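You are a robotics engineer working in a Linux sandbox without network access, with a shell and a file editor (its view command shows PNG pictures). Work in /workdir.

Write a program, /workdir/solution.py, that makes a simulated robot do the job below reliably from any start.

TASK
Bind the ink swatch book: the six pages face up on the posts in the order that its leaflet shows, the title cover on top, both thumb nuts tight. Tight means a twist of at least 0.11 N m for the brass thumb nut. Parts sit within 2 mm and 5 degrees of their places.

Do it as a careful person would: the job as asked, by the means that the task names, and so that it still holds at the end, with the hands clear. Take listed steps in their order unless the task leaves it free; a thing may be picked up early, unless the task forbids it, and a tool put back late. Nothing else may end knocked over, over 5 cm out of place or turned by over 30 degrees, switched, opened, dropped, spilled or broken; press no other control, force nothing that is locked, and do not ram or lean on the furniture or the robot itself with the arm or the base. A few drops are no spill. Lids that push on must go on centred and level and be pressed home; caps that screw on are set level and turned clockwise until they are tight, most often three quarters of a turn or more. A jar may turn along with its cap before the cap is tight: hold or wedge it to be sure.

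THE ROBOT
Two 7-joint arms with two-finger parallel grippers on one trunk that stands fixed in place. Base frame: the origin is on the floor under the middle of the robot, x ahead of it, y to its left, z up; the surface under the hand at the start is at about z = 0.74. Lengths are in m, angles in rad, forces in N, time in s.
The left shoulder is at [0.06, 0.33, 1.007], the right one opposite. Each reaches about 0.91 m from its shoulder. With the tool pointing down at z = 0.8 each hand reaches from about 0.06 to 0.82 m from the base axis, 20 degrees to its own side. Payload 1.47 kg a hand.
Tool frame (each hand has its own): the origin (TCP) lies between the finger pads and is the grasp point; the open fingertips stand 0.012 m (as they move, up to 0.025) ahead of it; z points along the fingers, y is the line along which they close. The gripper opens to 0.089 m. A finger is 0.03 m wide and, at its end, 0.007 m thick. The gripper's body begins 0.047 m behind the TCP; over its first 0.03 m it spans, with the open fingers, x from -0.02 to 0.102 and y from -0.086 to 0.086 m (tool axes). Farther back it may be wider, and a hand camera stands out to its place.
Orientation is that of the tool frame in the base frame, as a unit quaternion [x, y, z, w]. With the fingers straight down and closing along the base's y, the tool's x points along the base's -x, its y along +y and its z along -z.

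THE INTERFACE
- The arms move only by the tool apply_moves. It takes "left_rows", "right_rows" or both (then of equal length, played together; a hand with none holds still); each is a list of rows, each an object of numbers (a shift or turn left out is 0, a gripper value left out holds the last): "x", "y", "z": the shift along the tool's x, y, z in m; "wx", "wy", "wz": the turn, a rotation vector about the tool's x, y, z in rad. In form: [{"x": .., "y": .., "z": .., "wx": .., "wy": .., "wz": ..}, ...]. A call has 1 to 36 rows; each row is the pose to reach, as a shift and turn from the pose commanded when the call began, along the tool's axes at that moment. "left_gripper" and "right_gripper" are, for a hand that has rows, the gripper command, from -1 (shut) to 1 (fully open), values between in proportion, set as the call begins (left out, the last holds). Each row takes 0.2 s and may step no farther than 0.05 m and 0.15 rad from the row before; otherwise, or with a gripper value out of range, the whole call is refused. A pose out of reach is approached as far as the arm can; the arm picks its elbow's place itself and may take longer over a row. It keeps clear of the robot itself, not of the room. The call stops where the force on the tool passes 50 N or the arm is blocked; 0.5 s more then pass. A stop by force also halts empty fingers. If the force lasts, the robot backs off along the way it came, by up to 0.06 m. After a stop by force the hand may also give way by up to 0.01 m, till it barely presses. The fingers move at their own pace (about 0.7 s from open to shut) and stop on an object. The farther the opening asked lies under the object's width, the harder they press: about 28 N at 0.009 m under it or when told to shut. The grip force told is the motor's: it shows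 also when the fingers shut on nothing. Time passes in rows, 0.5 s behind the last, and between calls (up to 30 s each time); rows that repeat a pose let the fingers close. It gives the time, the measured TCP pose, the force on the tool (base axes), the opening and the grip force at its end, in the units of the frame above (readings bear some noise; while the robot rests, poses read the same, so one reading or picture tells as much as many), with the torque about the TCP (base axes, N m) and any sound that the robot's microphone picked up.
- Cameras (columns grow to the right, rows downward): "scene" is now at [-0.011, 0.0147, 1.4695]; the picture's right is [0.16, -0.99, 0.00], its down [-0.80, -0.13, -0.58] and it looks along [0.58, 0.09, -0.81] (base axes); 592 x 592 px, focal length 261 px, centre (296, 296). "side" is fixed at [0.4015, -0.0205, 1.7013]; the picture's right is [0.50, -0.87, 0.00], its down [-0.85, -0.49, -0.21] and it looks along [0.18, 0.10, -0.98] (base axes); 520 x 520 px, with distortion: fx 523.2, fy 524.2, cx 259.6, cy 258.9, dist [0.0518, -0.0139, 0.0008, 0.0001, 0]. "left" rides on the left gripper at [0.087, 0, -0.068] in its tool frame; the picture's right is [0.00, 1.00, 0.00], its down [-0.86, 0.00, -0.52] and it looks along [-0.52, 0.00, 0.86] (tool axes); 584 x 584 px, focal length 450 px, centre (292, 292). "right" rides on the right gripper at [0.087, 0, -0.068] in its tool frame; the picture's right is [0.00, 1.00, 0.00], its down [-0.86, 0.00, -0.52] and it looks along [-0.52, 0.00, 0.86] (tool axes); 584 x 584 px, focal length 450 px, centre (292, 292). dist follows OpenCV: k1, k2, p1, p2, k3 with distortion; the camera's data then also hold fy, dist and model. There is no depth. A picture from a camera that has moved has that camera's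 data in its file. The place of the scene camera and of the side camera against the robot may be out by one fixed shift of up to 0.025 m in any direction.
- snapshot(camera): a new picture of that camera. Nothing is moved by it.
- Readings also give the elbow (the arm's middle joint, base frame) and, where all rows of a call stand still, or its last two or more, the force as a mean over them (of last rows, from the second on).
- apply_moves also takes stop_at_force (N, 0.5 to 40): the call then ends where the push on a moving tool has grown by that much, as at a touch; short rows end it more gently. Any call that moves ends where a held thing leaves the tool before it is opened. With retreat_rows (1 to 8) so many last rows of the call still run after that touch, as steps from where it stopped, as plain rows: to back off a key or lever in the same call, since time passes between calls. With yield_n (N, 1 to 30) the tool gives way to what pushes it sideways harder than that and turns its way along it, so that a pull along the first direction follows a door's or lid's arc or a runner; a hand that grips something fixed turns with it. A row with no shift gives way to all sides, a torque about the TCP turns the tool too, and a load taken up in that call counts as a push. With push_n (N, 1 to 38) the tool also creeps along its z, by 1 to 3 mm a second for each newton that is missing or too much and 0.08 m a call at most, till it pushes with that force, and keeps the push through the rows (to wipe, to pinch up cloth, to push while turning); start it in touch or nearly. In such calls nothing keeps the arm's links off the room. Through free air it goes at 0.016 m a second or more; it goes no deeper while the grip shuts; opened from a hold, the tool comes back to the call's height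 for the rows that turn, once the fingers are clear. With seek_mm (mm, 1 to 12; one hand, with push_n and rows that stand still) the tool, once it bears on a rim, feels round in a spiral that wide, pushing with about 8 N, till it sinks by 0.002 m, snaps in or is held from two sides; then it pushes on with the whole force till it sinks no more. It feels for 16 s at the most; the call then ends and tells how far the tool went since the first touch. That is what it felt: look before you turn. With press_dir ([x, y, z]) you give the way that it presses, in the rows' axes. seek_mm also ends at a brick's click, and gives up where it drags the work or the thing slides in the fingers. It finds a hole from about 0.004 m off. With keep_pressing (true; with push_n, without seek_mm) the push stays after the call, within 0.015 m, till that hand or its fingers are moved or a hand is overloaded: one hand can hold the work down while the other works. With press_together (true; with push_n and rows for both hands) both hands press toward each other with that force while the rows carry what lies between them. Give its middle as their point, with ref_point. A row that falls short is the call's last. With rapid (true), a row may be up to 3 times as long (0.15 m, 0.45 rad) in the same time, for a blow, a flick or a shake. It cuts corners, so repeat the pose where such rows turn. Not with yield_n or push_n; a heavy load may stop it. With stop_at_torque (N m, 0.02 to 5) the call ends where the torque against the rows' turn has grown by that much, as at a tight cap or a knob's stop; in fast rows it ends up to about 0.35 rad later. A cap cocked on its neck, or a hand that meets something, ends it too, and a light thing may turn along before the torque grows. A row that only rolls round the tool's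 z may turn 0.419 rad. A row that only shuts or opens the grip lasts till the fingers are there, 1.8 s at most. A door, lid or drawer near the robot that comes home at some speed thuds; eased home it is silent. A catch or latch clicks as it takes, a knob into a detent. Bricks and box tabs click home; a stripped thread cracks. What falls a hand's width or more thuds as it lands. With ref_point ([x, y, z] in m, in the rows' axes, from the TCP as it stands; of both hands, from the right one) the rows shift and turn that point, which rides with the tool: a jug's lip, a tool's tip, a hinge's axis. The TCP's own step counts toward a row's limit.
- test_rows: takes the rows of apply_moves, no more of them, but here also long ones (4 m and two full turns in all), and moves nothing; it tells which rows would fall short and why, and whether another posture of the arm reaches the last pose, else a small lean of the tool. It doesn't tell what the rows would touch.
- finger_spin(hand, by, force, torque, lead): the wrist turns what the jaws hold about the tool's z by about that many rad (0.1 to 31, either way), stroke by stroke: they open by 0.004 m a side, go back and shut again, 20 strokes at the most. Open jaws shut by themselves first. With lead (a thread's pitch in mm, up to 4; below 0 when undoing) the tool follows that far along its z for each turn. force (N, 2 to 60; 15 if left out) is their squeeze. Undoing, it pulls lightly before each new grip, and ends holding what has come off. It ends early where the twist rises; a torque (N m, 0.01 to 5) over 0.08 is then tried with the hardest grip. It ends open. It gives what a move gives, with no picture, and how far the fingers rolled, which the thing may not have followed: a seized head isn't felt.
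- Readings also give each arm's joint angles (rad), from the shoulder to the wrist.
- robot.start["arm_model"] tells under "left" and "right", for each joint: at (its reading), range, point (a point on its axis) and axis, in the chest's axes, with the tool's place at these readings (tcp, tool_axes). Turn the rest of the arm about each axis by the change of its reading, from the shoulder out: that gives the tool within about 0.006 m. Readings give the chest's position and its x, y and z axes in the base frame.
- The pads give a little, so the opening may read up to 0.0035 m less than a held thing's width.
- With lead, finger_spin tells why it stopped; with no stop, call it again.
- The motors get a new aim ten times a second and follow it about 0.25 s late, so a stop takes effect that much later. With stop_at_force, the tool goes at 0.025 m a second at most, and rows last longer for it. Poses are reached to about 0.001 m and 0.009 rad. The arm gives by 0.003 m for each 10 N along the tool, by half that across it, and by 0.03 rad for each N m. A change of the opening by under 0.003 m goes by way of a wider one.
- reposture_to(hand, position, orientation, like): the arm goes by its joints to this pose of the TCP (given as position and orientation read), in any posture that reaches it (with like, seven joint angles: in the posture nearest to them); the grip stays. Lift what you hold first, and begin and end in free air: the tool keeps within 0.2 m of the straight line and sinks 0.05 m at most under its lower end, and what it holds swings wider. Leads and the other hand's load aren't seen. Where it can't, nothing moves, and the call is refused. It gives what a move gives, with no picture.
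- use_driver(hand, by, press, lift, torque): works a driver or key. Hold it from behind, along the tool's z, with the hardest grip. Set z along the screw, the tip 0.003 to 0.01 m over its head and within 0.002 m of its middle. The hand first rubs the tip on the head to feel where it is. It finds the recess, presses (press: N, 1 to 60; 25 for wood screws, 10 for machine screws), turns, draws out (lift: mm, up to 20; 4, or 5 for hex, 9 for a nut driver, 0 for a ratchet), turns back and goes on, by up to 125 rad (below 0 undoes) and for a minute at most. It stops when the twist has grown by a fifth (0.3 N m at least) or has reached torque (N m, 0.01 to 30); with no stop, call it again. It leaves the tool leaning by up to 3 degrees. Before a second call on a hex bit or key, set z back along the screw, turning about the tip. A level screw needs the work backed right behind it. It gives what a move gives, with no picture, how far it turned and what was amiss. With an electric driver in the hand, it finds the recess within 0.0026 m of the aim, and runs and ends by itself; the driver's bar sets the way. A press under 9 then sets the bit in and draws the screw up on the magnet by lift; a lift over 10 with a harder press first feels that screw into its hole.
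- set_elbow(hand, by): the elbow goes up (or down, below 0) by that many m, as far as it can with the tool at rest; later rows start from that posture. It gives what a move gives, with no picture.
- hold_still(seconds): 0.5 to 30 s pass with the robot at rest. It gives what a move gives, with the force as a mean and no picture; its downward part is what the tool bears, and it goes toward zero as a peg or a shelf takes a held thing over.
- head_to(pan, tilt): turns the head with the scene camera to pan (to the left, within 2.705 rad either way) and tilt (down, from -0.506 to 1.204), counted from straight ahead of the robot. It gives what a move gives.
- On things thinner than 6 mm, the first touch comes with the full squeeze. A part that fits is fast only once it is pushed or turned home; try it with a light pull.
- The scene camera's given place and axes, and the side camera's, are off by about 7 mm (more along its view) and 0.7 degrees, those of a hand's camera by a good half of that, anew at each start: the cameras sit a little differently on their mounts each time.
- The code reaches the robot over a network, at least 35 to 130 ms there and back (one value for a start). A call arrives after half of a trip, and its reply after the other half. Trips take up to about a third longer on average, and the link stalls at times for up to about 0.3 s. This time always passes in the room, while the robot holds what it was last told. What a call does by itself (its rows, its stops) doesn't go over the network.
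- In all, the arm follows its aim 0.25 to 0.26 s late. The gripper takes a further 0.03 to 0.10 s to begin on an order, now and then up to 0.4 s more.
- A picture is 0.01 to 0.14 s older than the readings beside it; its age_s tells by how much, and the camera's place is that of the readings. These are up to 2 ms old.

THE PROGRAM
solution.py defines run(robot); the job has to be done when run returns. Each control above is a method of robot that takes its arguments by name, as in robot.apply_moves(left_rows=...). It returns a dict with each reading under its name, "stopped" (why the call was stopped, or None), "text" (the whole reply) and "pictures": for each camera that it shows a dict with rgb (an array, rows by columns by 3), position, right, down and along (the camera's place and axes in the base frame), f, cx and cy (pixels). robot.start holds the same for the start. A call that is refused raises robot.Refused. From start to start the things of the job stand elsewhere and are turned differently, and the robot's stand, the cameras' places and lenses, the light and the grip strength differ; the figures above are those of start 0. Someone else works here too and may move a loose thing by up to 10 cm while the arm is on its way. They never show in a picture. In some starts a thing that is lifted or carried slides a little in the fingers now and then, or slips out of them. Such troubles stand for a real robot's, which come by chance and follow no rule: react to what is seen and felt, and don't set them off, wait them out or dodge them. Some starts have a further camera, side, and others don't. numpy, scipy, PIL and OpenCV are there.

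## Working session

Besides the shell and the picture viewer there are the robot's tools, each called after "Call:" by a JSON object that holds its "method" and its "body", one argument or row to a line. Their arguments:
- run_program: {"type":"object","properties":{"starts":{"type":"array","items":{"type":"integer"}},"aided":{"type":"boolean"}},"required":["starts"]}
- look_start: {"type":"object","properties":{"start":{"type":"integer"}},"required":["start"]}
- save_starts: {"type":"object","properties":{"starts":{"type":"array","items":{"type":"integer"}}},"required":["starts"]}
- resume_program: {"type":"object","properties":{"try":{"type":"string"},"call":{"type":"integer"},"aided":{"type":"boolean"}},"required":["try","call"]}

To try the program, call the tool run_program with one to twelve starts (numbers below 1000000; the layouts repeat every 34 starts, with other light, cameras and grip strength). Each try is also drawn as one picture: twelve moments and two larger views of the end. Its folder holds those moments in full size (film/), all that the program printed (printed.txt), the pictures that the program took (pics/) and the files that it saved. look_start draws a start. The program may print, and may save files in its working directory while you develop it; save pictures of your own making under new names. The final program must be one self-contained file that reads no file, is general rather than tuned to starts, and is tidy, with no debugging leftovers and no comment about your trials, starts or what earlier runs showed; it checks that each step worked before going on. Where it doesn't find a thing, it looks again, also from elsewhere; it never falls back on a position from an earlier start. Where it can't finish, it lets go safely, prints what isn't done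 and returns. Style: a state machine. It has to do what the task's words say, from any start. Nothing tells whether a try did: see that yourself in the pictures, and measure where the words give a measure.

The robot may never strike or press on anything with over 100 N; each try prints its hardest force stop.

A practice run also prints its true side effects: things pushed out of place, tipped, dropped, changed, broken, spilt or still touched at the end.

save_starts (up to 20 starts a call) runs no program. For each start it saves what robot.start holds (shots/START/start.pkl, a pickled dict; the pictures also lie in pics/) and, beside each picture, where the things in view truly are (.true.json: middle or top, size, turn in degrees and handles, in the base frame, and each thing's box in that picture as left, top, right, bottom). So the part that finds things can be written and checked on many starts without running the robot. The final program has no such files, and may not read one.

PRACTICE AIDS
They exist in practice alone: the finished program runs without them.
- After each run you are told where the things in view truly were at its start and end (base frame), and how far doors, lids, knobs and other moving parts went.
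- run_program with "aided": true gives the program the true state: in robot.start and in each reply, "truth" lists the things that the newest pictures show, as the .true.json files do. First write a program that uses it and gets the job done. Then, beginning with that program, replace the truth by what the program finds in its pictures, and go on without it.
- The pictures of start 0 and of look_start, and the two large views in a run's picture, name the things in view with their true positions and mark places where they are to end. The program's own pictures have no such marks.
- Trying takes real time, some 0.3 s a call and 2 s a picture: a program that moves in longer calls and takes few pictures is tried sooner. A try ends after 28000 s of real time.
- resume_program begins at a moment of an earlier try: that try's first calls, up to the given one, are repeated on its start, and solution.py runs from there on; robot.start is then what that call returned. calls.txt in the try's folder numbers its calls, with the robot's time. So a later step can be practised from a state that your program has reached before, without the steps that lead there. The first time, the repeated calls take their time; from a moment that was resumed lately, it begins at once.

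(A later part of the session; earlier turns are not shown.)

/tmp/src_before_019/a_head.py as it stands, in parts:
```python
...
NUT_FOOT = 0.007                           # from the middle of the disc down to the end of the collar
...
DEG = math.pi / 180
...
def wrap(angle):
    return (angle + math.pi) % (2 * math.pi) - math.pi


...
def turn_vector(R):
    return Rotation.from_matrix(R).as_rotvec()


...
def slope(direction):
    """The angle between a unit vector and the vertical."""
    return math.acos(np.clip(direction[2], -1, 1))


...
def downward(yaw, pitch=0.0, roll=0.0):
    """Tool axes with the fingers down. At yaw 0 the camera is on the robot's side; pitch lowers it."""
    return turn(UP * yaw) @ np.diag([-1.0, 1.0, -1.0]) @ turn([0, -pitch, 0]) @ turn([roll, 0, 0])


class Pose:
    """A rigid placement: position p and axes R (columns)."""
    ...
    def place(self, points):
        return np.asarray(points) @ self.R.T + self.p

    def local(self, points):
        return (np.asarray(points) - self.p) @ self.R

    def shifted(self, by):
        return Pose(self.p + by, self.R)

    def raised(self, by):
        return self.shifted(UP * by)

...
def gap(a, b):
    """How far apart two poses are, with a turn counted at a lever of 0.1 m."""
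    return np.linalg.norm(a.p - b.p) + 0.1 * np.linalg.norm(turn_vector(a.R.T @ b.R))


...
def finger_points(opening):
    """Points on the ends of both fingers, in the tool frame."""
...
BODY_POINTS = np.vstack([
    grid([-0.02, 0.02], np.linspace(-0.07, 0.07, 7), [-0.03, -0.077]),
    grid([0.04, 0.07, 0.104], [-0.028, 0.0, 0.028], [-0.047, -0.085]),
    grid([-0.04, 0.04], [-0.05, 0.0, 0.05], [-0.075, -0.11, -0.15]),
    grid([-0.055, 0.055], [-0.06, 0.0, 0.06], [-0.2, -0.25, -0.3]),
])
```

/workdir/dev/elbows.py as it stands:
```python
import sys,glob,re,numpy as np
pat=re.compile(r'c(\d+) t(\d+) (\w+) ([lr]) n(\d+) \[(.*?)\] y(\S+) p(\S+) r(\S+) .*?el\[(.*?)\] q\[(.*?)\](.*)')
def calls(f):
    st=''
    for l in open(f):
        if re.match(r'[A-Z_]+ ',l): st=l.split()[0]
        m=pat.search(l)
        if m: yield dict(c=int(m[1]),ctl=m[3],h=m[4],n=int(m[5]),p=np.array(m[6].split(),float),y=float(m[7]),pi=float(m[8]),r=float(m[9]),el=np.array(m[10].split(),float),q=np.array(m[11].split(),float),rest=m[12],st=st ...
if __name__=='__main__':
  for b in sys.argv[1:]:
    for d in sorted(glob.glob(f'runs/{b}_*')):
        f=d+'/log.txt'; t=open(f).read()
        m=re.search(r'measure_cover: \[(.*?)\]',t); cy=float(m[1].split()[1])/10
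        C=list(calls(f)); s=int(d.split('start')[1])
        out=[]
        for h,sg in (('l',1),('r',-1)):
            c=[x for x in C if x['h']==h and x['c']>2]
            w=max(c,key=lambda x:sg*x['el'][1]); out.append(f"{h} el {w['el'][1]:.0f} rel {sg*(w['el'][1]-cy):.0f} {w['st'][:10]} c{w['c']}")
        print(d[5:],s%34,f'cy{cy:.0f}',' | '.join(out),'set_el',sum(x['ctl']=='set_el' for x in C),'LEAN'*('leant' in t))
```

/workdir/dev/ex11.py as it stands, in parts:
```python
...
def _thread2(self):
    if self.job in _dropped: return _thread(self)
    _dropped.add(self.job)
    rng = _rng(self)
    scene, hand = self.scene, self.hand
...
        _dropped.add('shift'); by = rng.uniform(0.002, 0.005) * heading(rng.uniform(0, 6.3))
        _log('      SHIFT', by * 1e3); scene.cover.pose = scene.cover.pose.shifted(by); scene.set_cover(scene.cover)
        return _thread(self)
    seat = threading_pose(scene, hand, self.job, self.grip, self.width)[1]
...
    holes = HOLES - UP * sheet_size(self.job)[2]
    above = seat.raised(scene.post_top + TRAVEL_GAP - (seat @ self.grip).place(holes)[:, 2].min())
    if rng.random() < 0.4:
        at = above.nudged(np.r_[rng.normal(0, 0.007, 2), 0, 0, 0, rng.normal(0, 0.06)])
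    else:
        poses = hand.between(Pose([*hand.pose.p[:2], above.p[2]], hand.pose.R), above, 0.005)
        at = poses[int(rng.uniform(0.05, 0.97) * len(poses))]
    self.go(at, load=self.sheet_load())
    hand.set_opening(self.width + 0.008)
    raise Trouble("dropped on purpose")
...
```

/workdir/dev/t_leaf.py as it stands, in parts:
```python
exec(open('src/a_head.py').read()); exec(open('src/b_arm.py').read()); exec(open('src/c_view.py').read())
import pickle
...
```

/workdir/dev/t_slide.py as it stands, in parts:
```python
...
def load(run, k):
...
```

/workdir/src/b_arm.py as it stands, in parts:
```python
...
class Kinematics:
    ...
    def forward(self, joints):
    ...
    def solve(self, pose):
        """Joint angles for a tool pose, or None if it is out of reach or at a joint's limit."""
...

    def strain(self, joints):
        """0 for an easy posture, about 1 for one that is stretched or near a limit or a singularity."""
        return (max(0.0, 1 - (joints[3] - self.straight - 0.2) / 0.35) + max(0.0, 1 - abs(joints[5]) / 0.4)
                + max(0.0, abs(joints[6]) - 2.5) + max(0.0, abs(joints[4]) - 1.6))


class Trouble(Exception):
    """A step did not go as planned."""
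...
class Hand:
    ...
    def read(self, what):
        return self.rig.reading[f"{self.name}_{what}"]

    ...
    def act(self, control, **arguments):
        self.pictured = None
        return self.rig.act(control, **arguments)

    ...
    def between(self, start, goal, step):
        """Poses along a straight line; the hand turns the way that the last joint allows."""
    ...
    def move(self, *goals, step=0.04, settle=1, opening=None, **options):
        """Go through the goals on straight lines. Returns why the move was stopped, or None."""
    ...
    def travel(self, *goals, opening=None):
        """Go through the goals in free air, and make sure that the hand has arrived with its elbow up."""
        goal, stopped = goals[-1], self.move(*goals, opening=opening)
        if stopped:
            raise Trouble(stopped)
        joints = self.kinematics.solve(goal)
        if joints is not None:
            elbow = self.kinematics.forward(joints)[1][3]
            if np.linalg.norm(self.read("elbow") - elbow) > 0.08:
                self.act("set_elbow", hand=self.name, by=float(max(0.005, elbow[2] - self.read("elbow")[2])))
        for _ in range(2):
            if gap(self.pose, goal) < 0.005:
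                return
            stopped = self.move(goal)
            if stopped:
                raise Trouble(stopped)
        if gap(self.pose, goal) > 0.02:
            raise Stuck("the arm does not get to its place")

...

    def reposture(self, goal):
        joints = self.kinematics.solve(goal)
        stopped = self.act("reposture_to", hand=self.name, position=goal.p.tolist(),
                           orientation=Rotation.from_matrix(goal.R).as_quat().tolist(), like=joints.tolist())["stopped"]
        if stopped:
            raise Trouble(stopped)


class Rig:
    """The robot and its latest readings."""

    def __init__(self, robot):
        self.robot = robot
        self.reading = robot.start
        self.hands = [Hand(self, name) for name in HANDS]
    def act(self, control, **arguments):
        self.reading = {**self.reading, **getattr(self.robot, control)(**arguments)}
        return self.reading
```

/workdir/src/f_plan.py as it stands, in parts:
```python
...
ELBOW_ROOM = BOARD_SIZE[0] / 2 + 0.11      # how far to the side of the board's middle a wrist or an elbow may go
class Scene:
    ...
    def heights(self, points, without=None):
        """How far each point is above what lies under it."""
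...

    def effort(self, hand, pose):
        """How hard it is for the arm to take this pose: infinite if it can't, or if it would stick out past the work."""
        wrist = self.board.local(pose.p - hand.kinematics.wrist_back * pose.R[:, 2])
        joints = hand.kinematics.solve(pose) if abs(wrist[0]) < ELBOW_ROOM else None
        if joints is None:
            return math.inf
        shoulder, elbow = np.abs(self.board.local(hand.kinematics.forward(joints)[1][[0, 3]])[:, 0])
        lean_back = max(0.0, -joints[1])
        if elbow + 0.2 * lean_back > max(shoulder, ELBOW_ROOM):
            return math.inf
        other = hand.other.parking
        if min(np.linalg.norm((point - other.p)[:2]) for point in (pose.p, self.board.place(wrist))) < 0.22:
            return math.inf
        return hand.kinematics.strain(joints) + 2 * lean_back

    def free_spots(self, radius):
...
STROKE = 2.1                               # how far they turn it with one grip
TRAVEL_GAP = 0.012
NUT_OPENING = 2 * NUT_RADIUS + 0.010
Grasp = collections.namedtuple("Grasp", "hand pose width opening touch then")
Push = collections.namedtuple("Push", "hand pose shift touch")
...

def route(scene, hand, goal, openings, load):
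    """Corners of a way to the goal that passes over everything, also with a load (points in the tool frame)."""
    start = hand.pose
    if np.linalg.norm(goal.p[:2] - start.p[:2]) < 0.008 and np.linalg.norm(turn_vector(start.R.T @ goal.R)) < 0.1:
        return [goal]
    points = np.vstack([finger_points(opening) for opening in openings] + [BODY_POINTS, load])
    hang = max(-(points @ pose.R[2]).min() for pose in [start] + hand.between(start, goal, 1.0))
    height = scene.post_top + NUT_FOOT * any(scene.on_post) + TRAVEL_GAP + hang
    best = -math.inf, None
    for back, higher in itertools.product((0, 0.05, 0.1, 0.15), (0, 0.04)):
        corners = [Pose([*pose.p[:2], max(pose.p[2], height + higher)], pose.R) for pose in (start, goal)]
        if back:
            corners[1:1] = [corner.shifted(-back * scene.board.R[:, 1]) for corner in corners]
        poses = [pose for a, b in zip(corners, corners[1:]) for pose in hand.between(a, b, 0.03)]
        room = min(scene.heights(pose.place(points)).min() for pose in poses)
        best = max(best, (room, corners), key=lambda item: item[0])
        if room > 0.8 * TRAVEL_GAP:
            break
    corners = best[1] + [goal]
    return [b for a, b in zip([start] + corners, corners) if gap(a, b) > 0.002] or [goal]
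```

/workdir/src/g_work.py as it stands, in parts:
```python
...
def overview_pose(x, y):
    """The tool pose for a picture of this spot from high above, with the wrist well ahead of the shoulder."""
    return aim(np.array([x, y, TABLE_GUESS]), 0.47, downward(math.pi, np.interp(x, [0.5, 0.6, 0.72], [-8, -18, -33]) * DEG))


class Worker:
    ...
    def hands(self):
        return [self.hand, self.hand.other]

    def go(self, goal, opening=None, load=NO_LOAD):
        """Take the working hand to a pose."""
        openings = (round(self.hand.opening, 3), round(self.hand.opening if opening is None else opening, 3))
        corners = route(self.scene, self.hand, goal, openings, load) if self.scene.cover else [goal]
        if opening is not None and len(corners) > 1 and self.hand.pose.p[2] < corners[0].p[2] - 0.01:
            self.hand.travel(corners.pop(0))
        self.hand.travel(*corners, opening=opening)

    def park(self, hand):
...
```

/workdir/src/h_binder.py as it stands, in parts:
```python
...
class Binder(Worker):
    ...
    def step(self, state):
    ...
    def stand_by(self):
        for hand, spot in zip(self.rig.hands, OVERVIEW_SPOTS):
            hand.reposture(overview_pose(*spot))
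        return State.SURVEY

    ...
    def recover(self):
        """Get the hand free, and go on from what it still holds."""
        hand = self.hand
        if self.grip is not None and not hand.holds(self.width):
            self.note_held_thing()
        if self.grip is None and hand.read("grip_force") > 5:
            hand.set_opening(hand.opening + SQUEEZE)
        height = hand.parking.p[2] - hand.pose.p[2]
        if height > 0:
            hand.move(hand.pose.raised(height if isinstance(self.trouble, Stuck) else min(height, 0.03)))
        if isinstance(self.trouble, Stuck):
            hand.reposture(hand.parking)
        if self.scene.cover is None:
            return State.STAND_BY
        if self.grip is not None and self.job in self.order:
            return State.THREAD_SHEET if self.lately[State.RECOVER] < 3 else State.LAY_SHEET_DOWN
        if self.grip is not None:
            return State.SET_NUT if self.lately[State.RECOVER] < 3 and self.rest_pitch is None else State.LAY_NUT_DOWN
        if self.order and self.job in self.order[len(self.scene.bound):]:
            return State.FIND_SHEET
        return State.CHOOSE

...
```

```bash
cd /workdir/dev && cat > t_drift.py <<'E'
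from t_plan import *
import glob,re
from elbows import calls
class R: start=pickle.load(open('/workdir/shots/0/start.pkl','rb'))
rig=Rig(R); H={'l':rig.hands[0],'r':rig.hands[1]}
def pose(c):
    y,p,r=c['y']*DEG,c['pi']*DEG,c['r']*DEG
    # invert the logged description
    from scipy.optimize import least_squares
    def f(v):
        Rm=downward(*v); return [wrap(math.atan2(-Rm[0,1],Rm[1,1])-y),-math.asin(Rm[2,0])-p,math.asin(Rm[2,1])-r]
    return Pose(c['p']/1e3,downward(*least_squares(f,[y,p,r]).x))
rows=[]
for d in sorted(glob.glob('../runs/020_*')+glob.glob('../runs/016_*')):
    cy=float(re.search(r'measure_cover: \[(.*?)\]',open(d+'/log.txt').read())[1].split()[1])/1e3
    last={}
    for c in calls(d+'/log.txt'):
        a=last.get(c['h']); last[c['h']]=c
        if a is None or c['ctl']!='apply_' or c['n']<5 or 'force' in c['rest'] or 'torque' in c['rest']: continue
        h=H[c['h']]; A,B=pose(a),pose(c); ja,jb=h.kinematics.solve(A),h.kinematics.solve(B)
        if ja is None or jb is None: continue
        ea,eb=h.kinematics.forward(ja)[1][3],h.kinematics.forward(jb)[1][3]
        rows.append((h.side*(a['el'][1]/100-ea[1]),h.side*(c['el'][1]/100-eb[1]),math.acos(min(1,A.R[:,2]@B.R[:,2]))/DEG,h.side*(c['el'][1]/100-cy),h.side*(eb[1]-cy),h.side*(ea[1]-cy),B.tilt/DEG,d[-3:],c['c'],c['st'],a['y'],a['pi'],c['y'],c['pi']))
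pickle.dump(rows,open('/tmp/drift.pkl','wb'))
X=np.array([r[:7] for r in rows])
for lo,hi in((0,3),(3,12),(12,20),(20,30),(30,40),(40,55),(55,180)):
    m=(X[:,2]>=lo)&(X[:,2]<hi); d=(X[m,1]-X[m,0])*100
    print(lo,hi,m.sum(),'increase pct',np.percentile(d,[50,90,99,100]).round(1),'dev',np.percentile(X[m,1]*100,[50,90,99,100]).round(1),'rel max',X[m,3].max().round(2))
for r in sorted(rows,key=lambda r:-r[3])[:45]: print('dev %.2f->%.2f lean %.0f rel %.2f plan %.2f from %.2f'%r[:6],*r[7:])
E
python3 t_drift.py
```

```text
0 3 1229 increase pct [-0.   3.7  5.2  8.6] dev [ 0.1  4.  11.9 14.5] rel max 0.51
3 12 384 increase pct [1.5 3.1 5.  8.3] dev [ 0.5  3.5  8.9 15. ] rel max 0.48
12 20 286 increase pct [-0.2  3.1  5.4  6.1] dev [-0.1  3.8  7.9  9.3] rel max 0.47
20 30 417 increase pct [0.  3.3 5.8 7.3] dev [-0.2  3.3  5.5  9.2] rel max 0.47
30 40 99 increase pct [ 0.1  2.2  7.4 15.4] dev [ 0.   1.2  7.  10.8] rel max 0.49
40 55 33 increase pct [-1.4  7.3 14.1 16.4] dev [-0.1  6.7 13.9 15.8] rel max 0.45
55 180 63 increase pct [ 1.  11.2 15.  15.1] dev [-0.8 13.3 18.8 18.8] rel max 0.52
dev 0.05->0.19 lean 55 rel 0.52 plan 0.33 from 0.27 240 463 PICK_NUT -60.0 -0.0 -101.0 -54.0
dev 0.05->0.19 lean 56 rel 0.52 plan 0.33 from 0.28 240 472 PICK_NUT -60.0 0.0 -102.0 -55.0
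dev 0.05->0.19 lean 57 rel 0.52 plan 0.33 from 0.28 240 481 PICK_NUT -60.0 0.0 -101.0 -56.0
dev 0.05->0.13 lean 1 rel 0.51 plan 0.37 from 0.37 222 345 FIND_NUT 180.0 0.0 -59.0 1.0
dev 0.03->0.13 lean 71 rel 0.49 plan 0.36 from 0.23 228 305 LAY_NUT_DOWN -1.0 15.0 -90.0 -70.0
dev 0.00->0.15 lean 71 rel 0.49 plan 0.34 from 0.30 114 193 LAY_NUT_DOWN -0.0 15.0 -90.0 -70.0
dev 0.09->0.10 lean 3 rel 0.49 plan 0.39 from 0.40 222 332 LAY_NUT_DOWN 120.0 2.0 114.0 6.0
dev -0.05->0.11 lean 36 rel 0.49 plan 0.38 from 0.31 222 326 LAY_NUT_DOWN -165.0 -60.0 131.0 -3.0
dev 0.09->0.09 lean 4 rel 0.48 plan 0.39 from 0.39 222 330 LAY_NUT_DOWN 129.0 -2.0 120.0 3.0
dev 0.09->0.09 lean 2 rel 0.48 plan 0.39 from 0.39 222 328 LAY_NUT_DOWN 133.0 -5.0 128.0 -2.0
dev 0.01->0.13 lean 71 rel 0.48 plan 0.34 from 0.20 228 347 LAY_NUT_DOWN 178.0 10.0 90.0 -70.0
dev 0.03->0.07 lean 31 rel 0.47 plan 0.41 from 0.30 131 31 CALIBRATE_HAND -90.0 -0.0 -90.0 -28.0
dev 0.04->0.07 lean 28 rel 0.47 plan 0.41 from 0.29 125 33 CALIBRATE_HAND -90.0 -0.0 -90.0 -28.0
dev 0.04->0.03 lean 28 rel 0.47 plan 0.44 from 0.33 231 34 CALIBRATE_HAND -90.0 -0.0 -90.0 -28.0
dev 0.08->0.09 lean 14 rel 0.47 plan 0.37 from 0.40 222 334 LAY_NUT_DOWN 116.0 4.0 90.0 15.0
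dev 0.01->0.16 lean 70 rel 0.46 plan 0.31 from 0.23 228 425 PICK_NUT -180.0 -5.0 -90.0 -70.0
dev 0.04->0.11 lean 70 rel 0.46 plan 0.35 from 0.30 222 417 PICK_NUT -60.0 -0.0 -60.0 -70.0
dev 0.03->0.09 lean 0 rel 0.46 plan 0.37 from 0.37 222 342 FIND_NUT 60.0 0.0 -180.0 0.0
dev 0.01->0.05 lean 68 rel 0.46 plan 0.41 from 0.34 125 265 LAY_NUT_DOWN -89.0 15.0 -60.0 -55.0
dev 0.04->0.06 lean 28 rel 0.46 plan 0.40 from 0.30 222 31 CALIBRATE_HAND -90.0 0.0 -90.0 -28.0
dev 0.04->0.09 lean 0 rel 0.46 plan 0.37 from 0.37 131 238 FIND_NUT -180.0 0.0 -60.0 0.0
dev 0.05->0.15 lean 70 rel 0.46 plan 0.31 from 0.22 237 491 PICK_NUT -60.0 -0.0 -90.0 -70.0
dev 0.04->0.05 lean 28 rel 0.46 plan 0.40 from 0.30 240 31 CALIBRATE_HAND -90.0 -0.0 -90.0 -28.0
dev 0.04->0.05 lean 28 rel 0.46 plan 0.40 from 0.29 248 33 CALIBRATE_HAND -90.0 0.0 -90.0 -28.0
dev 0.04->0.08 lean 70 rel 0.46 plan 0.38 from 0.33 248 513 PICK_NUT -60.0 0.0 -45.0 -70.0
dev 0.04->0.05 lean 28 rel 0.46 plan 0.40 from 0.30 225 31 CALIBRATE_HAND -90.0 -0.0 -90.0 -28.0
dev 0.04->0.05 lean 28 rel 0.46 plan 0.40 from 0.29 234 32 CALIBRATE_HAND -90.0 -0.0 -90.0 -28.0
dev 0.04->0.05 lean 27 rel 0.45 plan 0.40 from 0.30 112 31 CALIBRATE_HAND -90.0 -1.0 -90.0 -28.0
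dev 0.04->0.05 lean 28 rel 0.45 plan 0.40 from 0.30 132 32 CALIBRATE_HAND -90.0 0.0 -90.0 -28.0
dev 0.04->0.05 lean 28 rel 0.45 plan 0.40 from 0.30 123 33 CALIBRATE_HAND -90.0 -0.0 -90.0 -28.0
dev 0.10->0.14 lean 0 rel 0.45 plan 0.31 from 0.18 114 245 FIND_NUT 158.0 0.0 180.0 0.0
dev 0.04->0.05 lean 28 rel 0.45 plan 0.40 from 0.30 120 31 CALIBRATE_HAND -90.0 -0.0 -90.0 -28.0
dev 0.00->0.10 lean 40 rel 0.45 plan 0.35 from 0.21 237 573 LAY_NUT_DOWN -144.0 -0.0 90.0 -40.0
dev -0.01->0.16 lean 41 rel 0.44 plan 0.28 from 0.35 246 146 THREAD_SHEET 156.0 -40.0 90.0 -41.0
dev 0.00->0.00 lean 1 rel 0.44 plan 0.44 from 0.28 231 69 PICK_SHEET 90.0 0.0 180.0 -0.0
dev 0.00->0.00 lean 18 rel 0.44 plan 0.44 from 0.43 231 5 READ_LEAFLET 180.0 -18.0 -180.0 -0.0
dev 0.03->0.06 lean 28 rel 0.44 plan 0.37 from 0.25 109 31 CALIBRATE_HAND -90.0 -0.0 -90.0 -28.0
dev -0.01->0.06 lean 30 rel 0.44 plan 0.38 from 0.25 131 246 PICK_NUT 180.0 -20.0 -60.0 -15.0
dev 0.13->0.09 lean 15 rel 0.44 plan 0.34 from 0.37 222 348 PICK_NUT -60.0 0.0 -89.0 15.0
dev 0.03->-0.00 lean 1 rel 0.44 plan 0.44 from 0.28 231 139 PICK_SHEET -90.0 -1.0 -180.0 0.0
dev 0.02->-0.00 lean 0 rel 0.44 plan 0.44 from 0.28 231 464 CLEAR -90.0 0.0 -180.0 0.0
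dev 0.05->0.09 lean 0 rel 0.43 plan 0.34 from 0.34 248 373 FIND_NUT -180.0 0.0 -60.0 0.0
dev 0.02->0.06 lean 0 rel 0.43 plan 0.37 from 0.37 225 386 FIND_NUT -180.0 -0.0 -60.0 0.0
dev 0.03->0.11 lean 80 rel 0.43 plan 0.32 from 0.12 240 502 LAY_NUT_DOWN 73.0 10.0 90.0 -70.0
dev -0.02->0.09 lean 70 rel 0.43 plan 0.34 from 0.26 246 242 PICK_NUT 180.0 -5.0 90.0 -70.0
```

```bash
cd /workdir/dev && cat > t_drift2.py <<'E'
import pickle,numpy as np
rows=pickle.load(open('/tmp/drift.pkl','rb'))
X=np.array([r[:7] for r in rows]); yaw=np.array([abs((r[12]-r[10]+180)%360-180) for r in rows])*np.pi/180; lean=X[:,2]*np.pi/180
now=X[:,5]+X[:,0]; after=X[:,4]+np.maximum(0,X[:,0]); runs=len({r[7] for r in rows})
for kl,ky,lim in ((.17,.03,.46),(.17,.03,.45),(.2,.03,.46),(.2,.025,.46),(.17,.02,.45),(.17,.02,.46),(.2,.03,.48)):
    pred=np.maximum(now,after)+kl*lean+ky*yaw; t=(pred>lim)&(lean+yaw>0.3)
    m=~t&(X[:,3]>now+0.005)
    print(kl,ky,lim,'triggers per run %.1f'%(t.sum()/runs),'rel max else',np.sort(X[m,3])[-8:].round(3))
    pred=after+kl*lean+ky*yaw; t=(pred>lim)&(lean+yaw>0.3)
    m=~t&(X[:,3]>now+0.005)
    print('   goal only: triggers per run %.1f'%(t.sum()/runs),'rel max else',np.sort(X[m,3])[-8:].round(3))
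E
python3 t_drift2.py; python3 - <<'E'
import pickle,numpy as np
s=pickle.load(open('/workdir/shots/18/start.pkl','rb'))
print(np.round(s['arm_model']['right']['range'],2)); print(np.round(s['arm_model']['right']['point'],3))
for n in range(34):
    s=pickle.load(open(f'/workdir/shots/{n}/start.pkl','rb')); print(n,np.round(s['right_elbow'],2),np.round(s['left_elbow'],2),end=' | ' if n%3<2 else '\n')
E
```

```text
0.17 0.03 0.46 triggers per run 13.3 rel max else [0.414 0.415 0.428 0.429 0.43  0.433 0.435 0.45 ]
   goal only: triggers per run 10.0 rel max else [0.415 0.428 0.429 0.43  0.433 0.435 0.44  0.45 ]
0.17 0.03 0.45 triggers per run 15.2 rel max else [0.404 0.404 0.406 0.41  0.411 0.415 0.43  0.45 ]
   goal only: triggers per run 11.3 rel max else [0.404 0.406 0.41  0.411 0.415 0.43  0.44  0.45 ]
0.2 0.03 0.46 triggers per run 15.0 rel max else [0.411 0.414 0.415 0.428 0.43  0.433 0.435 0.45 ]
   goal only: triggers per run 11.1 rel max else [0.411 0.414 0.415 0.428 0.43  0.433 0.435 0.45 ]
0.2 0.025 0.46 triggers per run 13.8 rel max else [0.414 0.415 0.428 0.43  0.433 0.435 0.45  0.462]
   goal only: triggers per run 10.3 rel max else [0.415 0.428 0.43  0.433 0.435 0.44  0.45  0.462]
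0.17 0.02 0.45 triggers per run 12.8 rel max else [0.414 0.415 0.428 0.43  0.433 0.435 0.45  0.462]
   goal only: triggers per run 9.7 rel max else [0.415 0.428 0.43  0.433 0.435 0.44  0.45  0.462]
0.17 0.02 0.46 triggers per run 10.6 rel max else [0.428 0.429 0.43  0.433 0.435 0.45  0.459 0.462]
   goal only: triggers per run 8.0 rel max else [0.429 0.43  0.433 0.435 0.44  0.45  0.459 0.462]
0.2 0.03 0.48 triggers per run 11.1 rel max else [0.428 0.429 0.43  0.433 0.435 0.45  0.459 0.462]
   goal only: triggers per run 8.5 rel max else [0.429 0.43  0.433 0.435 0.44  0.45  0.459 0.462]
[[-3.05  3.05]
 [-2.02  2.06]
 [-3.05  3.05]
 [-0.05  3.16]
 [-3.05  3.05]
 [-1.66  3.11]
 [-3.05  3.05]]
[[ 0.06  -0.33   0.   ]
 [ 0.06  -0.33   0.   ]
 [-0.006 -0.421  0.27 ]
 [ 0.04  -0.402  0.288]
 [ 0.351 -0.24   0.267]
 [ 0.351 -0.24   0.267]
 [ 0.416 -0.202  0.17 ]]
0 [ 0.09 -0.42  1.29] [0.17 0.39 1.28] | 1 [ 0.04 -0.45  1.28] [0.05 0.36 1.3 ] | 2 [ 0.05 -0.39  1.3 ] [0.07 0.45 1.28]
3 [ 0.03 -0.22  1.28] [0.06 0.34 1.3 ] | 4 [ 0.07 -0.46  1.27] [0.07 0.33 1.3 ] | 5 [ 0.06 -0.49  1.26] [0.03 0.32 1.3 ]
6 [ 0.07 -0.47  1.27] [0.07 0.33 1.3 ] | 7 [ 0.04 -0.47  1.27] [0.11 0.3  1.3 ] | 8 [ 0.09 -0.19  1.27] [0.12 0.29 1.3 ]
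9 [ 0.03 -0.42  1.29] [0.   0.4  1.29] | 10 [ 0.06 -0.4   1.3 ] [0.04 0.37 1.3 ] | 11 [ 0.19 -0.46  1.24] [0.08 0.33 1.3 ]
12 [ 0.06 -0.48  1.27] [0.07 0.32 1.31] | 13 [ 0.02 -0.41  1.29] [0.03 0.37 1.3 ] | 14 [ 0.11 -0.32  1.3 ] [0.04 0.36 1.3 ]
15 [ 0.08 -0.44  1.28] [0.07 0.32 1.3 ] | 16 [ 0.05 -0.4   1.3 ] [0.05 0.36 1.3 ] | 17 [ 0.06 -0.36  1.3 ] [0.03 0.5  1.25]
18 [ 0.04 -0.4   1.29] [0.04 0.4  1.29] | 19 [ 0.1 -0.4  1.3] [0.11 0.3  1.3 ] | 20 [ 0.17 -0.46  1.25] [0.19 0.44 1.25]
21 [ 0.08 -0.32  1.31] [0.04 0.46 1.27] | 22 [ 0.08 -0.44  1.28] [0.02 0.38 1.3 ] | 23 [ 0.04 -0.4   1.3 ] [0.06 0.35 1.31]
24 [ 0.09 -0.41  1.29] [0.07 0.34 1.3 ] | 25 [ 0.19 -0.35  1.28] [0.09 0.47 1.26] | 26 [ 0.03 -0.18  1.26] [0.08 0.32 1.3 ]
27 [ 0.08 -0.35  1.3 ] [0.05 0.44 1.28] | 28 [ 0.06 -0.49  1.26] [0.08 0.35 1.31] | 29 [ 0.05 -0.4   1.29] [0.13 0.39 1.29]
30 [ 0.09 -0.39  1.3 ] [0.03 0.37 1.3 ] | 31 [ 0.09 -0.42  1.29] [0.06 0.35 1.31] | 32 [ 0.19 -0.47  1.23] [0.1  0.46 1.27]
33 [ 0.06 -0.48  1.27] [0.08 0.4  1.3 ] | 
```

```bash
cd /workdir && cp -r src /tmp/src_before_021 && python3 - <<'E'
import re
def sub(f,a,b):
    s=open(f).read(); assert s.count(a)==1,(f,a,s.count(a)); open(f,'w').write(s.replace(a,b))
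sub('src/b_arm.py','''    def reposture(self, goal):
        joints = self.kinematics.solve(goal)
        stopped = self.act("reposture_to", hand=self.name, position=goal.p.tolist(),
                           orientation=Rotation.from_matrix(goal.R).as_quat().tolist(), like=joints.tolist())["stopped"]
        if stopped:
            raise Trouble(stopped)
''','''    def reposture(self, goal):
        """Go to the goal by the joints, and end with the elbow up. Returns whether the arm can do so."""
        joints = self.kinematics.solve(goal)
        if joints is None:
            return False
        try:
            stopped = self.act("reposture_to", hand=self.name, position=(goal.p + self.offset).tolist(), like=joints.tolist(),
                               orientation=Rotation.from_matrix(goal.R).as_quat().tolist())["stopped"]
        except self.rig.robot.Refused:
            return False
        if stopped:
            raise Trouble(stopped)
        return True
''')
sub('src/b_arm.py','''    def strain(self, joints):''','''    def elbow(self, joints):
        return self.forward(joints)[1][3]

    def strain(self, joints):''')
sub('src/b_arm.py',"elbow = self.kinematics.forward(joints)[1][3]","elbow = self.kinematics.elbow(joints)")
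sub('src/f_plan.py','''        wrist = self.board.local(pose.p - hand.kinematics.wrist_back * pose.R[:, 2])
        joints = hand.kinematics.solve(pose) if abs(wrist[0]) < ELBOW_ROOM else None
        if joints is None:
            return math.inf
        shoulder, elbow = np.abs(self.board.local(hand.kinematics.forward(joints)[1][[0, 3]])[:, 0])
        lean_back = max(0.0, -joints[1])
        if elbow + 0.2 * lean_back > max(shoulder, ELBOW_ROOM):
            return math.inf
        other = hand.other.parking
        if min(np.linalg.norm((point - other.p)[:2]) for point in (pose.p, self.board.place(wrist))) < 0.22:
            return math.inf
        return hand.kinematics.strain(joints) + 2 * lean_back
''','''        arm = hand.kinematics
        wrist = pose.p - arm.wrist_back * pose.R[:, 2]
        joints = arm.solve(pose) if self.aside(wrist) < ELBOW_ROOM else None
        if joints is None:
            return math.inf
        lean_back = max(0.0, -joints[1])
        if self.aside(arm.elbow(joints)) + 0.2 * lean_back > max(self.aside(arm.shoulder), ELBOW_ROOM):
            return math.inf
        if min(np.linalg.norm((point - hand.other.parking.p)[:2]) for point in (pose.p, wrist)) < 0.22:
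            return math.inf
        return arm.strain(joints) + 2 * lean_back
''')
sub('src/f_plan.py','''    def effort(self, hand, pose):''','''    def aside(self, point):
        """How far a point is to the side of the board's middle."""
        return abs(self.board.local(point)[0])

    def effort(self, hand, pose):''')
s=open('src/f_plan.py').read()
i=s.index('def route(scene')
s=s[:i]+'''def travel_height(scene, hand, goal, points):
    """The height of the TCP at which these points of the tool frame pass over everything on the way to a goal."""
    hang = max(-(points @ pose.R[2]).min() for pose in [hand.pose] + hand.between(hand.pose, goal, 1.0))
    return scene.post_top + NUT_FOOT * any(scene.on_post) + TRAVEL_GAP + hang


def at_least_at(pose, height):
    return pose.raised(max(0.0, height - pose.p[2]))


def route(scene, hand, goal, points):
    """Corners of a way to the goal on which these points of the tool frame pass over everything."""
    start = hand.pose
    if np.linalg.norm(goal.p[:2] - start.p[:2]) < 0.008 and np.linalg.norm(turn_vector(start.R.T @ goal.R)) < 0.1:
        return [goal]
    height, best = travel_height(scene, hand, goal, points), (-math.inf, None)
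    for back, higher in itertools.product((0, 0.05, 0.1, 0.15), (0, 0.04)):
        corners = [at_least_at(pose, height + higher) for pose in (start, goal)]
        if back:
            corners[1:1] = [corner.shifted(-back * scene.board.R[:, 1]) for corner in corners]
        poses = [pose for a, b in zip(corners, corners[1:]) for pose in hand.between(a, b, 0.03)]
        room = min(scene.heights(pose.place(points)).min() for pose in poses)
        best = max(best, (room, corners), key=lambda item: item[0])
        if room > 0.8 * TRAVEL_GAP:
            break
    corners = best[1] + [goal]
    return [b for a, b in zip([start] + corners, corners) if gap(a, b) > 0.002] or [goal]


def elbow_may_swing_out(scene, hand, goal):
    """On a straight move the elbow strays as the hand leans and spins. Whether it may so get out past the work."""
    arm, start = hand.kinematics, hand.pose
    before, after = arm.solve(start), arm.solve(goal)
    if after is None:
        return False
    astray = 0.0 if before is None else max(0.0, scene.aside(hand.read("elbow")) - scene.aside(arm.elbow(before)))
    lean, spin = slope(start.R.T @ goal.R[:, 2]), abs(after[6] - hand.read("joint angles")[6])
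    return lean + spin > 0.3 and scene.aside(arm.elbow(after)) + astray + 0.17 * lean + 0.03 * spin > ELBOW_ROOM + 0.02


def route_by_joints(scene, hand, goal, points):
    """Poses over the hand and over the goal between which a move by the joints passes over everything; None if there are none."""
    arm, height = hand.kinematics, travel_height(scene, hand, goal, points)
    for higher in JOINT_SAG * np.arange(1, 4):
        first, last = (at_least_at(pose, height + higher) for pose in (hand.pose, goal))
        joints = arm.solve(last)
        if joints is None or arm.solve(first) is None:
            return None
        way = np.linspace([first.p[2] - hand.pose.p[2], *hand.read("joint angles")], [0.0, *joints], 20)
        poses = [arm.forward(step[1:])[0].raised(step[0]) for step in way]
        if min(scene.heights(pose.place(points)).min() for pose in poses) > 2 * TRAVEL_GAP:
            return first, last
    return None
'''
s=s.replace('''TRAVEL_GAP = 0.012
''','''TRAVEL_GAP = 0.012
JOINT_SAG = 0.05                           # how far the hand may sink during a move by the joints
''')
open('src/f_plan.py','w').write(s)
sub('src/g_work.py','''        openings = (round(self.hand.opening, 3), round(self.hand.opening if opening is None else opening, 3))
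        corners = route(self.scene, self.hand, goal, openings, load) if self.scene.cover else [goal]
        if opening is not None and len(corners) > 1 and self.hand.pose.p[2] < corners[0].p[2] - 0.01:
            self.hand.travel(corners.pop(0))
        self.hand.travel(*corners, opening=opening)
''','''        scene, hand = self.scene, self.hand
        openings = (hand.opening, hand.opening if opening is None else opening)
        points = np.vstack([finger_points(round(each, 3)) for each in openings] + [BODY_POINTS, load])
        ends = scene.cover and elbow_may_swing_out(scene, hand, goal) and route_by_joints(scene, hand, goal, points)
        if ends:
            if gap(hand.pose, ends[0]) > 0.002:
                hand.travel(ends[0])
            hand.reposture(ends[1])
        corners = route(scene, hand, goal, points) if scene.cover else [goal]
        if opening is not None and len(corners) > 1 and hand.pose.p[2] < corners[0].p[2] - 0.01:
            hand.travel(corners.pop(0))
        hand.travel(*corners, opening=opening)
''')
sub('src/g_work.py','"""Take the working hand to a pose."""','"""Take the working hand to a pose, with a load given as points in the tool frame."""')
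sub('src/h_binder.py','''            hand.reposture(overview_pose(*spot))
''','''            if not hand.reposture(overview_pose(*spot)):
                raise Trouble("an arm does not get over the table")
''')
sub('src/h_binder.py','''        height = hand.parking.p[2] - hand.pose.p[2]
        if height > 0:
            hand.move(hand.pose.raised(height if isinstance(self.trouble, Stuck) else min(height, 0.03)))
        if isinstance(self.trouble, Stuck):
            hand.reposture(hand.parking)
''','''        height = max(0.0, hand.parking.p[2] - hand.pose.p[2])
        if isinstance(self.trouble, Stuck):
            hand.move(hand.pose.raised(height))
            hand.reposture(hand.parking)
        elif not ("blocked" in str(self.trouble) and hand.reposture(hand.pose.raised(min(height, JOINT_SAG)))):
            hand.move(hand.pose.raised(min(height, 0.03)))
''')
E
grep -n "route(" src/*.py dev/*.py | head; cat dev/ex11.py; dev/build.sh dev/ex11.py; python3 dev/brief.py 020_start237 'PICK_NUT 1' 70 all | cut -c1-210 | head -90
```

```text
src/f_plan.py:460:def route(scene, hand, goal, points):
src/g_work.py:36:        corners = route(scene, hand, goal, points) if scene.cover else [goal]
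# drop sheets (by chance) and nuts once on purpose; shift the believed posts once
_thread = Binder.thread_sheet
_dropped = set()
def _rng(self): return np.random.default_rng(int(abs(self.hand.pose.p).sum() * 1e7))
def _thread2(self):
    if self.job in _dropped: return _thread(self)
    _dropped.add(self.job)
    rng = _rng(self)
    scene, hand = self.scene, self.hand
    if 'shift' not in _dropped and rng.random() < 0.05:
        _dropped.add('shift'); by = rng.uniform(0.002, 0.005) * heading(rng.uniform(0, 6.3))
        _log('      SHIFT', by * 1e3); scene.cover.pose = scene.cover.pose.shifted(by); scene.set_cover(scene.cover)
        return _thread(self)
    seat = threading_pose(scene, hand, self.job, self.grip, self.width)[1]
    if seat is None or rng.random() < 0.45: return _thread(self)
    holes = HOLES - UP * sheet_size(self.job)[2]
    above = seat.raised(scene.post_top + TRAVEL_GAP - (seat @ self.grip).place(holes)[:, 2].min())
    if rng.random() < 0.4:
        at = above.nudged(np.r_[rng.normal(0, 0.007, 2), 0, 0, 0, rng.normal(0, 0.06)])
    else:
        poses = hand.between(Pose([*hand.pose.p[:2], above.p[2]], hand.pose.R), above, 0.005)
        at = poses[int(rng.uniform(0.05, 0.97) * len(poses))]
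    self.go(at, load=self.sheet_load())
    hand.set_opening(self.width + 0.008)
    raise Trouble("dropped on purpose")
Binder.thread_sheet = _thread2
_set = Binder.set_nut
def _set2(self):
    if (self.job, 2) in _dropped: return _set(self)
    _dropped.add((self.job, 2) if self.job in _dropped else self.job)
    rng = _rng(self); scene, hand = self.scene, self.hand
    pose = nut_on_post_pose(scene, hand, self.job, self.grip, -0.2 * NUT_SLIDE)[1]
    if pose is None: return _set(self)
    above = pose.raised(TRAVEL_GAP)
    if rng.random() < 0.55:
        at = above.shifted(np.r_[rng.normal(0, 0.012, 2), 0])
    else:
        poses = hand.between(Pose([*hand.pose.p[:2], above.p[2]], hand.pose.R), above, 0.005)
        at = poses[int(rng.uniform(0.05, 0.97) * len(poses))]
    self.go(at, load=self.nut_load())
    hand.set_opening(self.width + 0.008)
    raise Trouble("dropped on purpose")
Binder.set_nut = _set2
  2314  13843 118154 solution.py
PICK_NUT 1 t828 c468
 plan_nut_grasp: right [ 734.8 -249.6 780.2] y-60 p-0 r0 open30 touchFalse then None
 c469 t836 r n21 [637. -94. 860.] y142 p0 r0 o88.5 g0 F[ 0.1 -0.1 -1.2] gripper=1.0 
 c470 t838 r n8 [600.4 -40.6 869.8] y90 p-0 r-0 o88.5 g0 F[-0.3 1.2 1.7] 
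 c471 LOOK v163 r [600.2 -40.1 869.6] y90 p0 r-0
 c472 t841 r n13 [601.7 -32.1 866.9] y180 p-5 r0 o88.5 g0 F[ 0.2 0.6 -0.3] gripper=1.0 
 c473 LOOK v164 r [601.5 -32.6 866.6] y180 p-5 r0
 measure_cover: [600.9 -30.8 756.2] yaw-90.0 tilt0.0 s0.93 T[600. -30. 767.] yaw-90.0 tilt0
 c474 t846 r n18 [ 734.9 -250.4 814.9] y-60 p-0 r0 o29.6 g0 F[0.5 0. 0.3] gripper=-0.33 
 c475 LOOK v165 r [ 735.5 -250.8 815. ] y-60 p-0 r0
 best_nut: [ 734.6 -249.8 759.9] tilt0.0 az122 s0.90/1.00 T[ 734. -249. 757.] yaw-177.0 tilt0 T[617. 2. 778.] yaw-126.0 tilt0
 c476 t847 r n2 [ 735. -248.2 797.2] y-60 p-0 r-0 o29.6 g0 F[-0.8 0.1 -0.2] 
 c477 t849 r n10 [ 735. -249.9 782.1] y-60 p0 r-0 o29.6 g0 F[ 0.1 0. -0.4] t_force=3.5 
 c478 t850 r n1 [ 735.1 -249.9 782.1] y-60 p0 r-0 o19.8 g28 F[ 0.2 -0.5 -0.1] gripper=-0.82 
 c479 LOOK v166 r [ 735.4 -250.1 782.2] y-60 p0 r0
 best_nut: [ 734.9 -249.7 759.9] tilt0.0 az111 s0.77/0.69 T[ 734. -249. 758.] yaw-177.0 tilt1 T[617. 2. 778.] yaw-126.0 tilt0
 c480 t852 r n2 [ 735.9 -252.2 812.6] y-60 p0 r-0 o19.8 g28 F[-0.9 -1.2 -0.2] 
SET_NUT 1 t852 c480
 c481 t854 r n9 [617. -86.8 826.3] y-60 p0 r0 o19.8 g28 F[ 0.4 0.2 -0.3] 
 c482 t855 r n1 [617. -87. 826.1] y-60 p0 r0 o27.3 g0 F[-0.7 0.3 0.2] gripper=-0.37 
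RECOVER 1 t855 c482 !! dropped on purpose
 c483 t856 r n2 [619.3 -85.8 855.3] y-60 p0 r0 o27.3 g0 F[-0.3 0.8 0. ] 
CHOOSE 1 t856 c483
FIND_NUT 1 t856 c483
 c484 t860 r n20 [616.1 -84.8 843.4] y145 p-0 r0 o88.5 g0 F[-0.1 0.1 0.5] gripper=1.0 
 c485 t863 r n12 [616.2 -89.3 841.7] y60 p0 r0 o88.5 g0 F[ 0.3 -0.7 -0.9] 
 c486 LOOK v167 r [616.4 -88.4 841.8] y60 p0 r0
 c487 t867 r n17 [617.3 -86.5 840.4] y180 p-0 r0 o88.5 g0 F[-0.1 -1.1 -0.5] gripper=1.0 
 c488 LOOK v168 r [616.6 -86.6 840.2] y-180 p-0 r0
 c489 t872 r n17 [617. -85.7 840.8] y-60 p-0 r-0 o88.5 g0 F[-0.1 -0.6 -0.1] gripper=1.0 
 c490 LOOK v169 r [617.5 -86.1 841.1] y-60 p-0 r-0
 measure_nut: [ 617. -113.9 757.5] tilt179.1 az-17 s0.76/1.00 T[ 616. -113. 757.] yaw-172.0 tilt180 T[617. 2. 778.] yaw-126.0 tilt0
PICK_NUT 1 t872 c490
 plan_nut_grasp: right [ 617. -131.3 777.3] y-90 p-70 r0 open30 touchFalse then 15
 c491 t884 r n12 [ 614.5 -130.8 810.8] y-90 p-70 r-0 o29.8 g0 F[ 0.7 -0.1 -1.2] gripper=-0.33 
 c492 t886 set_el r n0 [ 615. -131.4 811.8] y-90 p-70 r-0 o29.8 g0 F[-0.5 -0.7 -0.8] by=0.06 
 c493 LOOK v170 r [ 614.9 -130.6 811.3] y-90 p-70 r0
 best_nut: [ 617.1 -114.3 757.2] tilt180.0 az-79 s0.82/1.00 T[ 616. -113. 757.] yaw-172.0 tilt180 T[617. 2. 778.] yaw-126.0 tilt0
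 c494 t887 r n2 [ 617.2 -131.9 794.6] y-90 p-70 r-0 o29.8 g0 F[-0.3 -0.3 0.8] 
 c495 t888 r n10 [ 618.1 -131.9 783.9] y-90 p-70 r-0 o29.8 g0 F[ 0.3 0.1 -0.1] t_force=3.5 STOP row 6: the force on the tool changed by as much as was asked; the commande
 c496 t890 r n2 [ 618.1 -133.5 820.2] y-90 p-70 r-0 o29.8 g0 F[0.7 0.8 0.3] 
FIND_NUT 1 t890 c496
 c497 t890 r n2 [ 619.1 -131.5 849.6] y-90 p-70 r-0 o29.8 g0 F[ 0. -0.1 -0.6] 
 c498 t895 r n21 [ 615.8 -119. 848.5] y116 p17 r-9 o88.7 g0 F[-0.2 -1. 0.4] gripper=1.0 
 c499 t898 r n10 [ 618.6 -115.1 835.7] y60 p-0 r-0 o88.7 g0 F[ 0.3 0.6 -0.6] 
 c500 LOOK v171 r [ 618.7 -115.1 836. ] y60 p-0 r-0
 c501 t902 r n17 [ 616.7 -114.3 834.7] y-180 p0 r-0 o88.7 g0 F[-1.4 0.3 0.6] gripper=1.0 
 c502 LOOK v172 r [ 616.6 -114.4 834.7] y-180 p0 r-0
 c503 t906 r n17 [ 616.5 -112.7 835.6] y-60 p-0 r0 o88.7 g0 F[-0.8 -0.3 0. ] gripper=1.0 
 c504 LOOK v173 r [ 616.7 -113.4 835.9] y-60 p-0 r0
 measure_nut: [ 617. -113.7 757.1] tilt177.9 az-2 s0.78/1.00 T[ 616. -113. 757.] yaw-172.0 tilt180 T[617. 2. 778.] yaw-126.0 tilt0
PICK_NUT 1 t906 c504
 plan_nut_grasp: right [ 623.9 -125.6 780. ] y-60 p-60 r0 open30 touchFalse then 15
 c505 t918 r n10 [ 623.5 -125.4 813.5] y-60 p-60 r-0 o29.9 g0 F[ 0.1 -0.2 -0.4] gripper=-0.33 
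 c506 LOOK v174 r [ 623.7 -125.3 813. ] y-60 p-60 r-0
 best_nut: [ 617.4 -114.7 757.1] tilt180.0 az-74 s0.79/1.00 T[ 616. -113. 757.] yaw-172.0 tilt180 T[617. 2. 778.] yaw-126.0 tilt0
 c507 t919 r n2 [ 624. -126.8 796.5] y-60 p-60 r0 o29.9 g0 F[-0.7 -0.6 -0.8] 
 c508 t922 r n10 [ 625. -126.1 780.5] y-60 p-60 r-0 o29.9 g0 F[-0.1 -0.3 -0.6] t_force=3.5 
 c509 t922 r n1 [ 625. -126. 780.5] y-60 p-60 r-0 o20.1 g28 F[-0.4 0.1 -1.1] gripper=-0.82 
 c510 LOOK v175 r [ 625.1 -126.1 780.5] y-60 p-60 r0
 best_nut: [ 617.7 -114.1 757.1] tilt180.0 az-67 s0.71/0.85 T[ 617. -112. 758.] yaw-172.0 tilt180 T[617. 2. 778.] yaw-126.0 tilt0
 c511 t924 r n2 [ 624.6 -124.6 810.3] y-60 p-60 r-0 o20.1 g28 F[-0.4 -0.3 0.1] 
LAY_NUT_DOWN 1 t924 c511
 c512 t928 r n22 [ 499. -160.1 837.8] y140 p20 r-14 o20.1 g28 F[0. 0.3 0.7] 
 c513 t931 r n10 [ 453.9 -170.1 785.5] y90 p15 r0 o20.1 g28 F[-0.6 -0.9 -0.9] 
 c514 t934 r n12 [ 455.7 -169.5 771.7] y90 p15 r-0 o20.1 g28 F[0.3 0.7 0.4] t_force=3.5 STOP row 12: the force on the tool changed by as much as was asked; the commanded 
 c515 t935 r n1 [ 455.7 -169.5 771.7] y90 p15 r-0 o32.5 g0 F[0.2 0. 1. ] gripper=-0.28 
 c516 t936 r n2 [ 456.7 -170.4 807.5] y90 p15 r-0 o32.5 g0 F[-0.4 -0.2 0.4] 
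FIND_NUT 1 t936 c516
 c517 t937 r n2 [ 453.6 -171.7 830.4] y90 p15 r-0 o32.5 g0 F[0.4 0.7 0. ] 
next line 969
```

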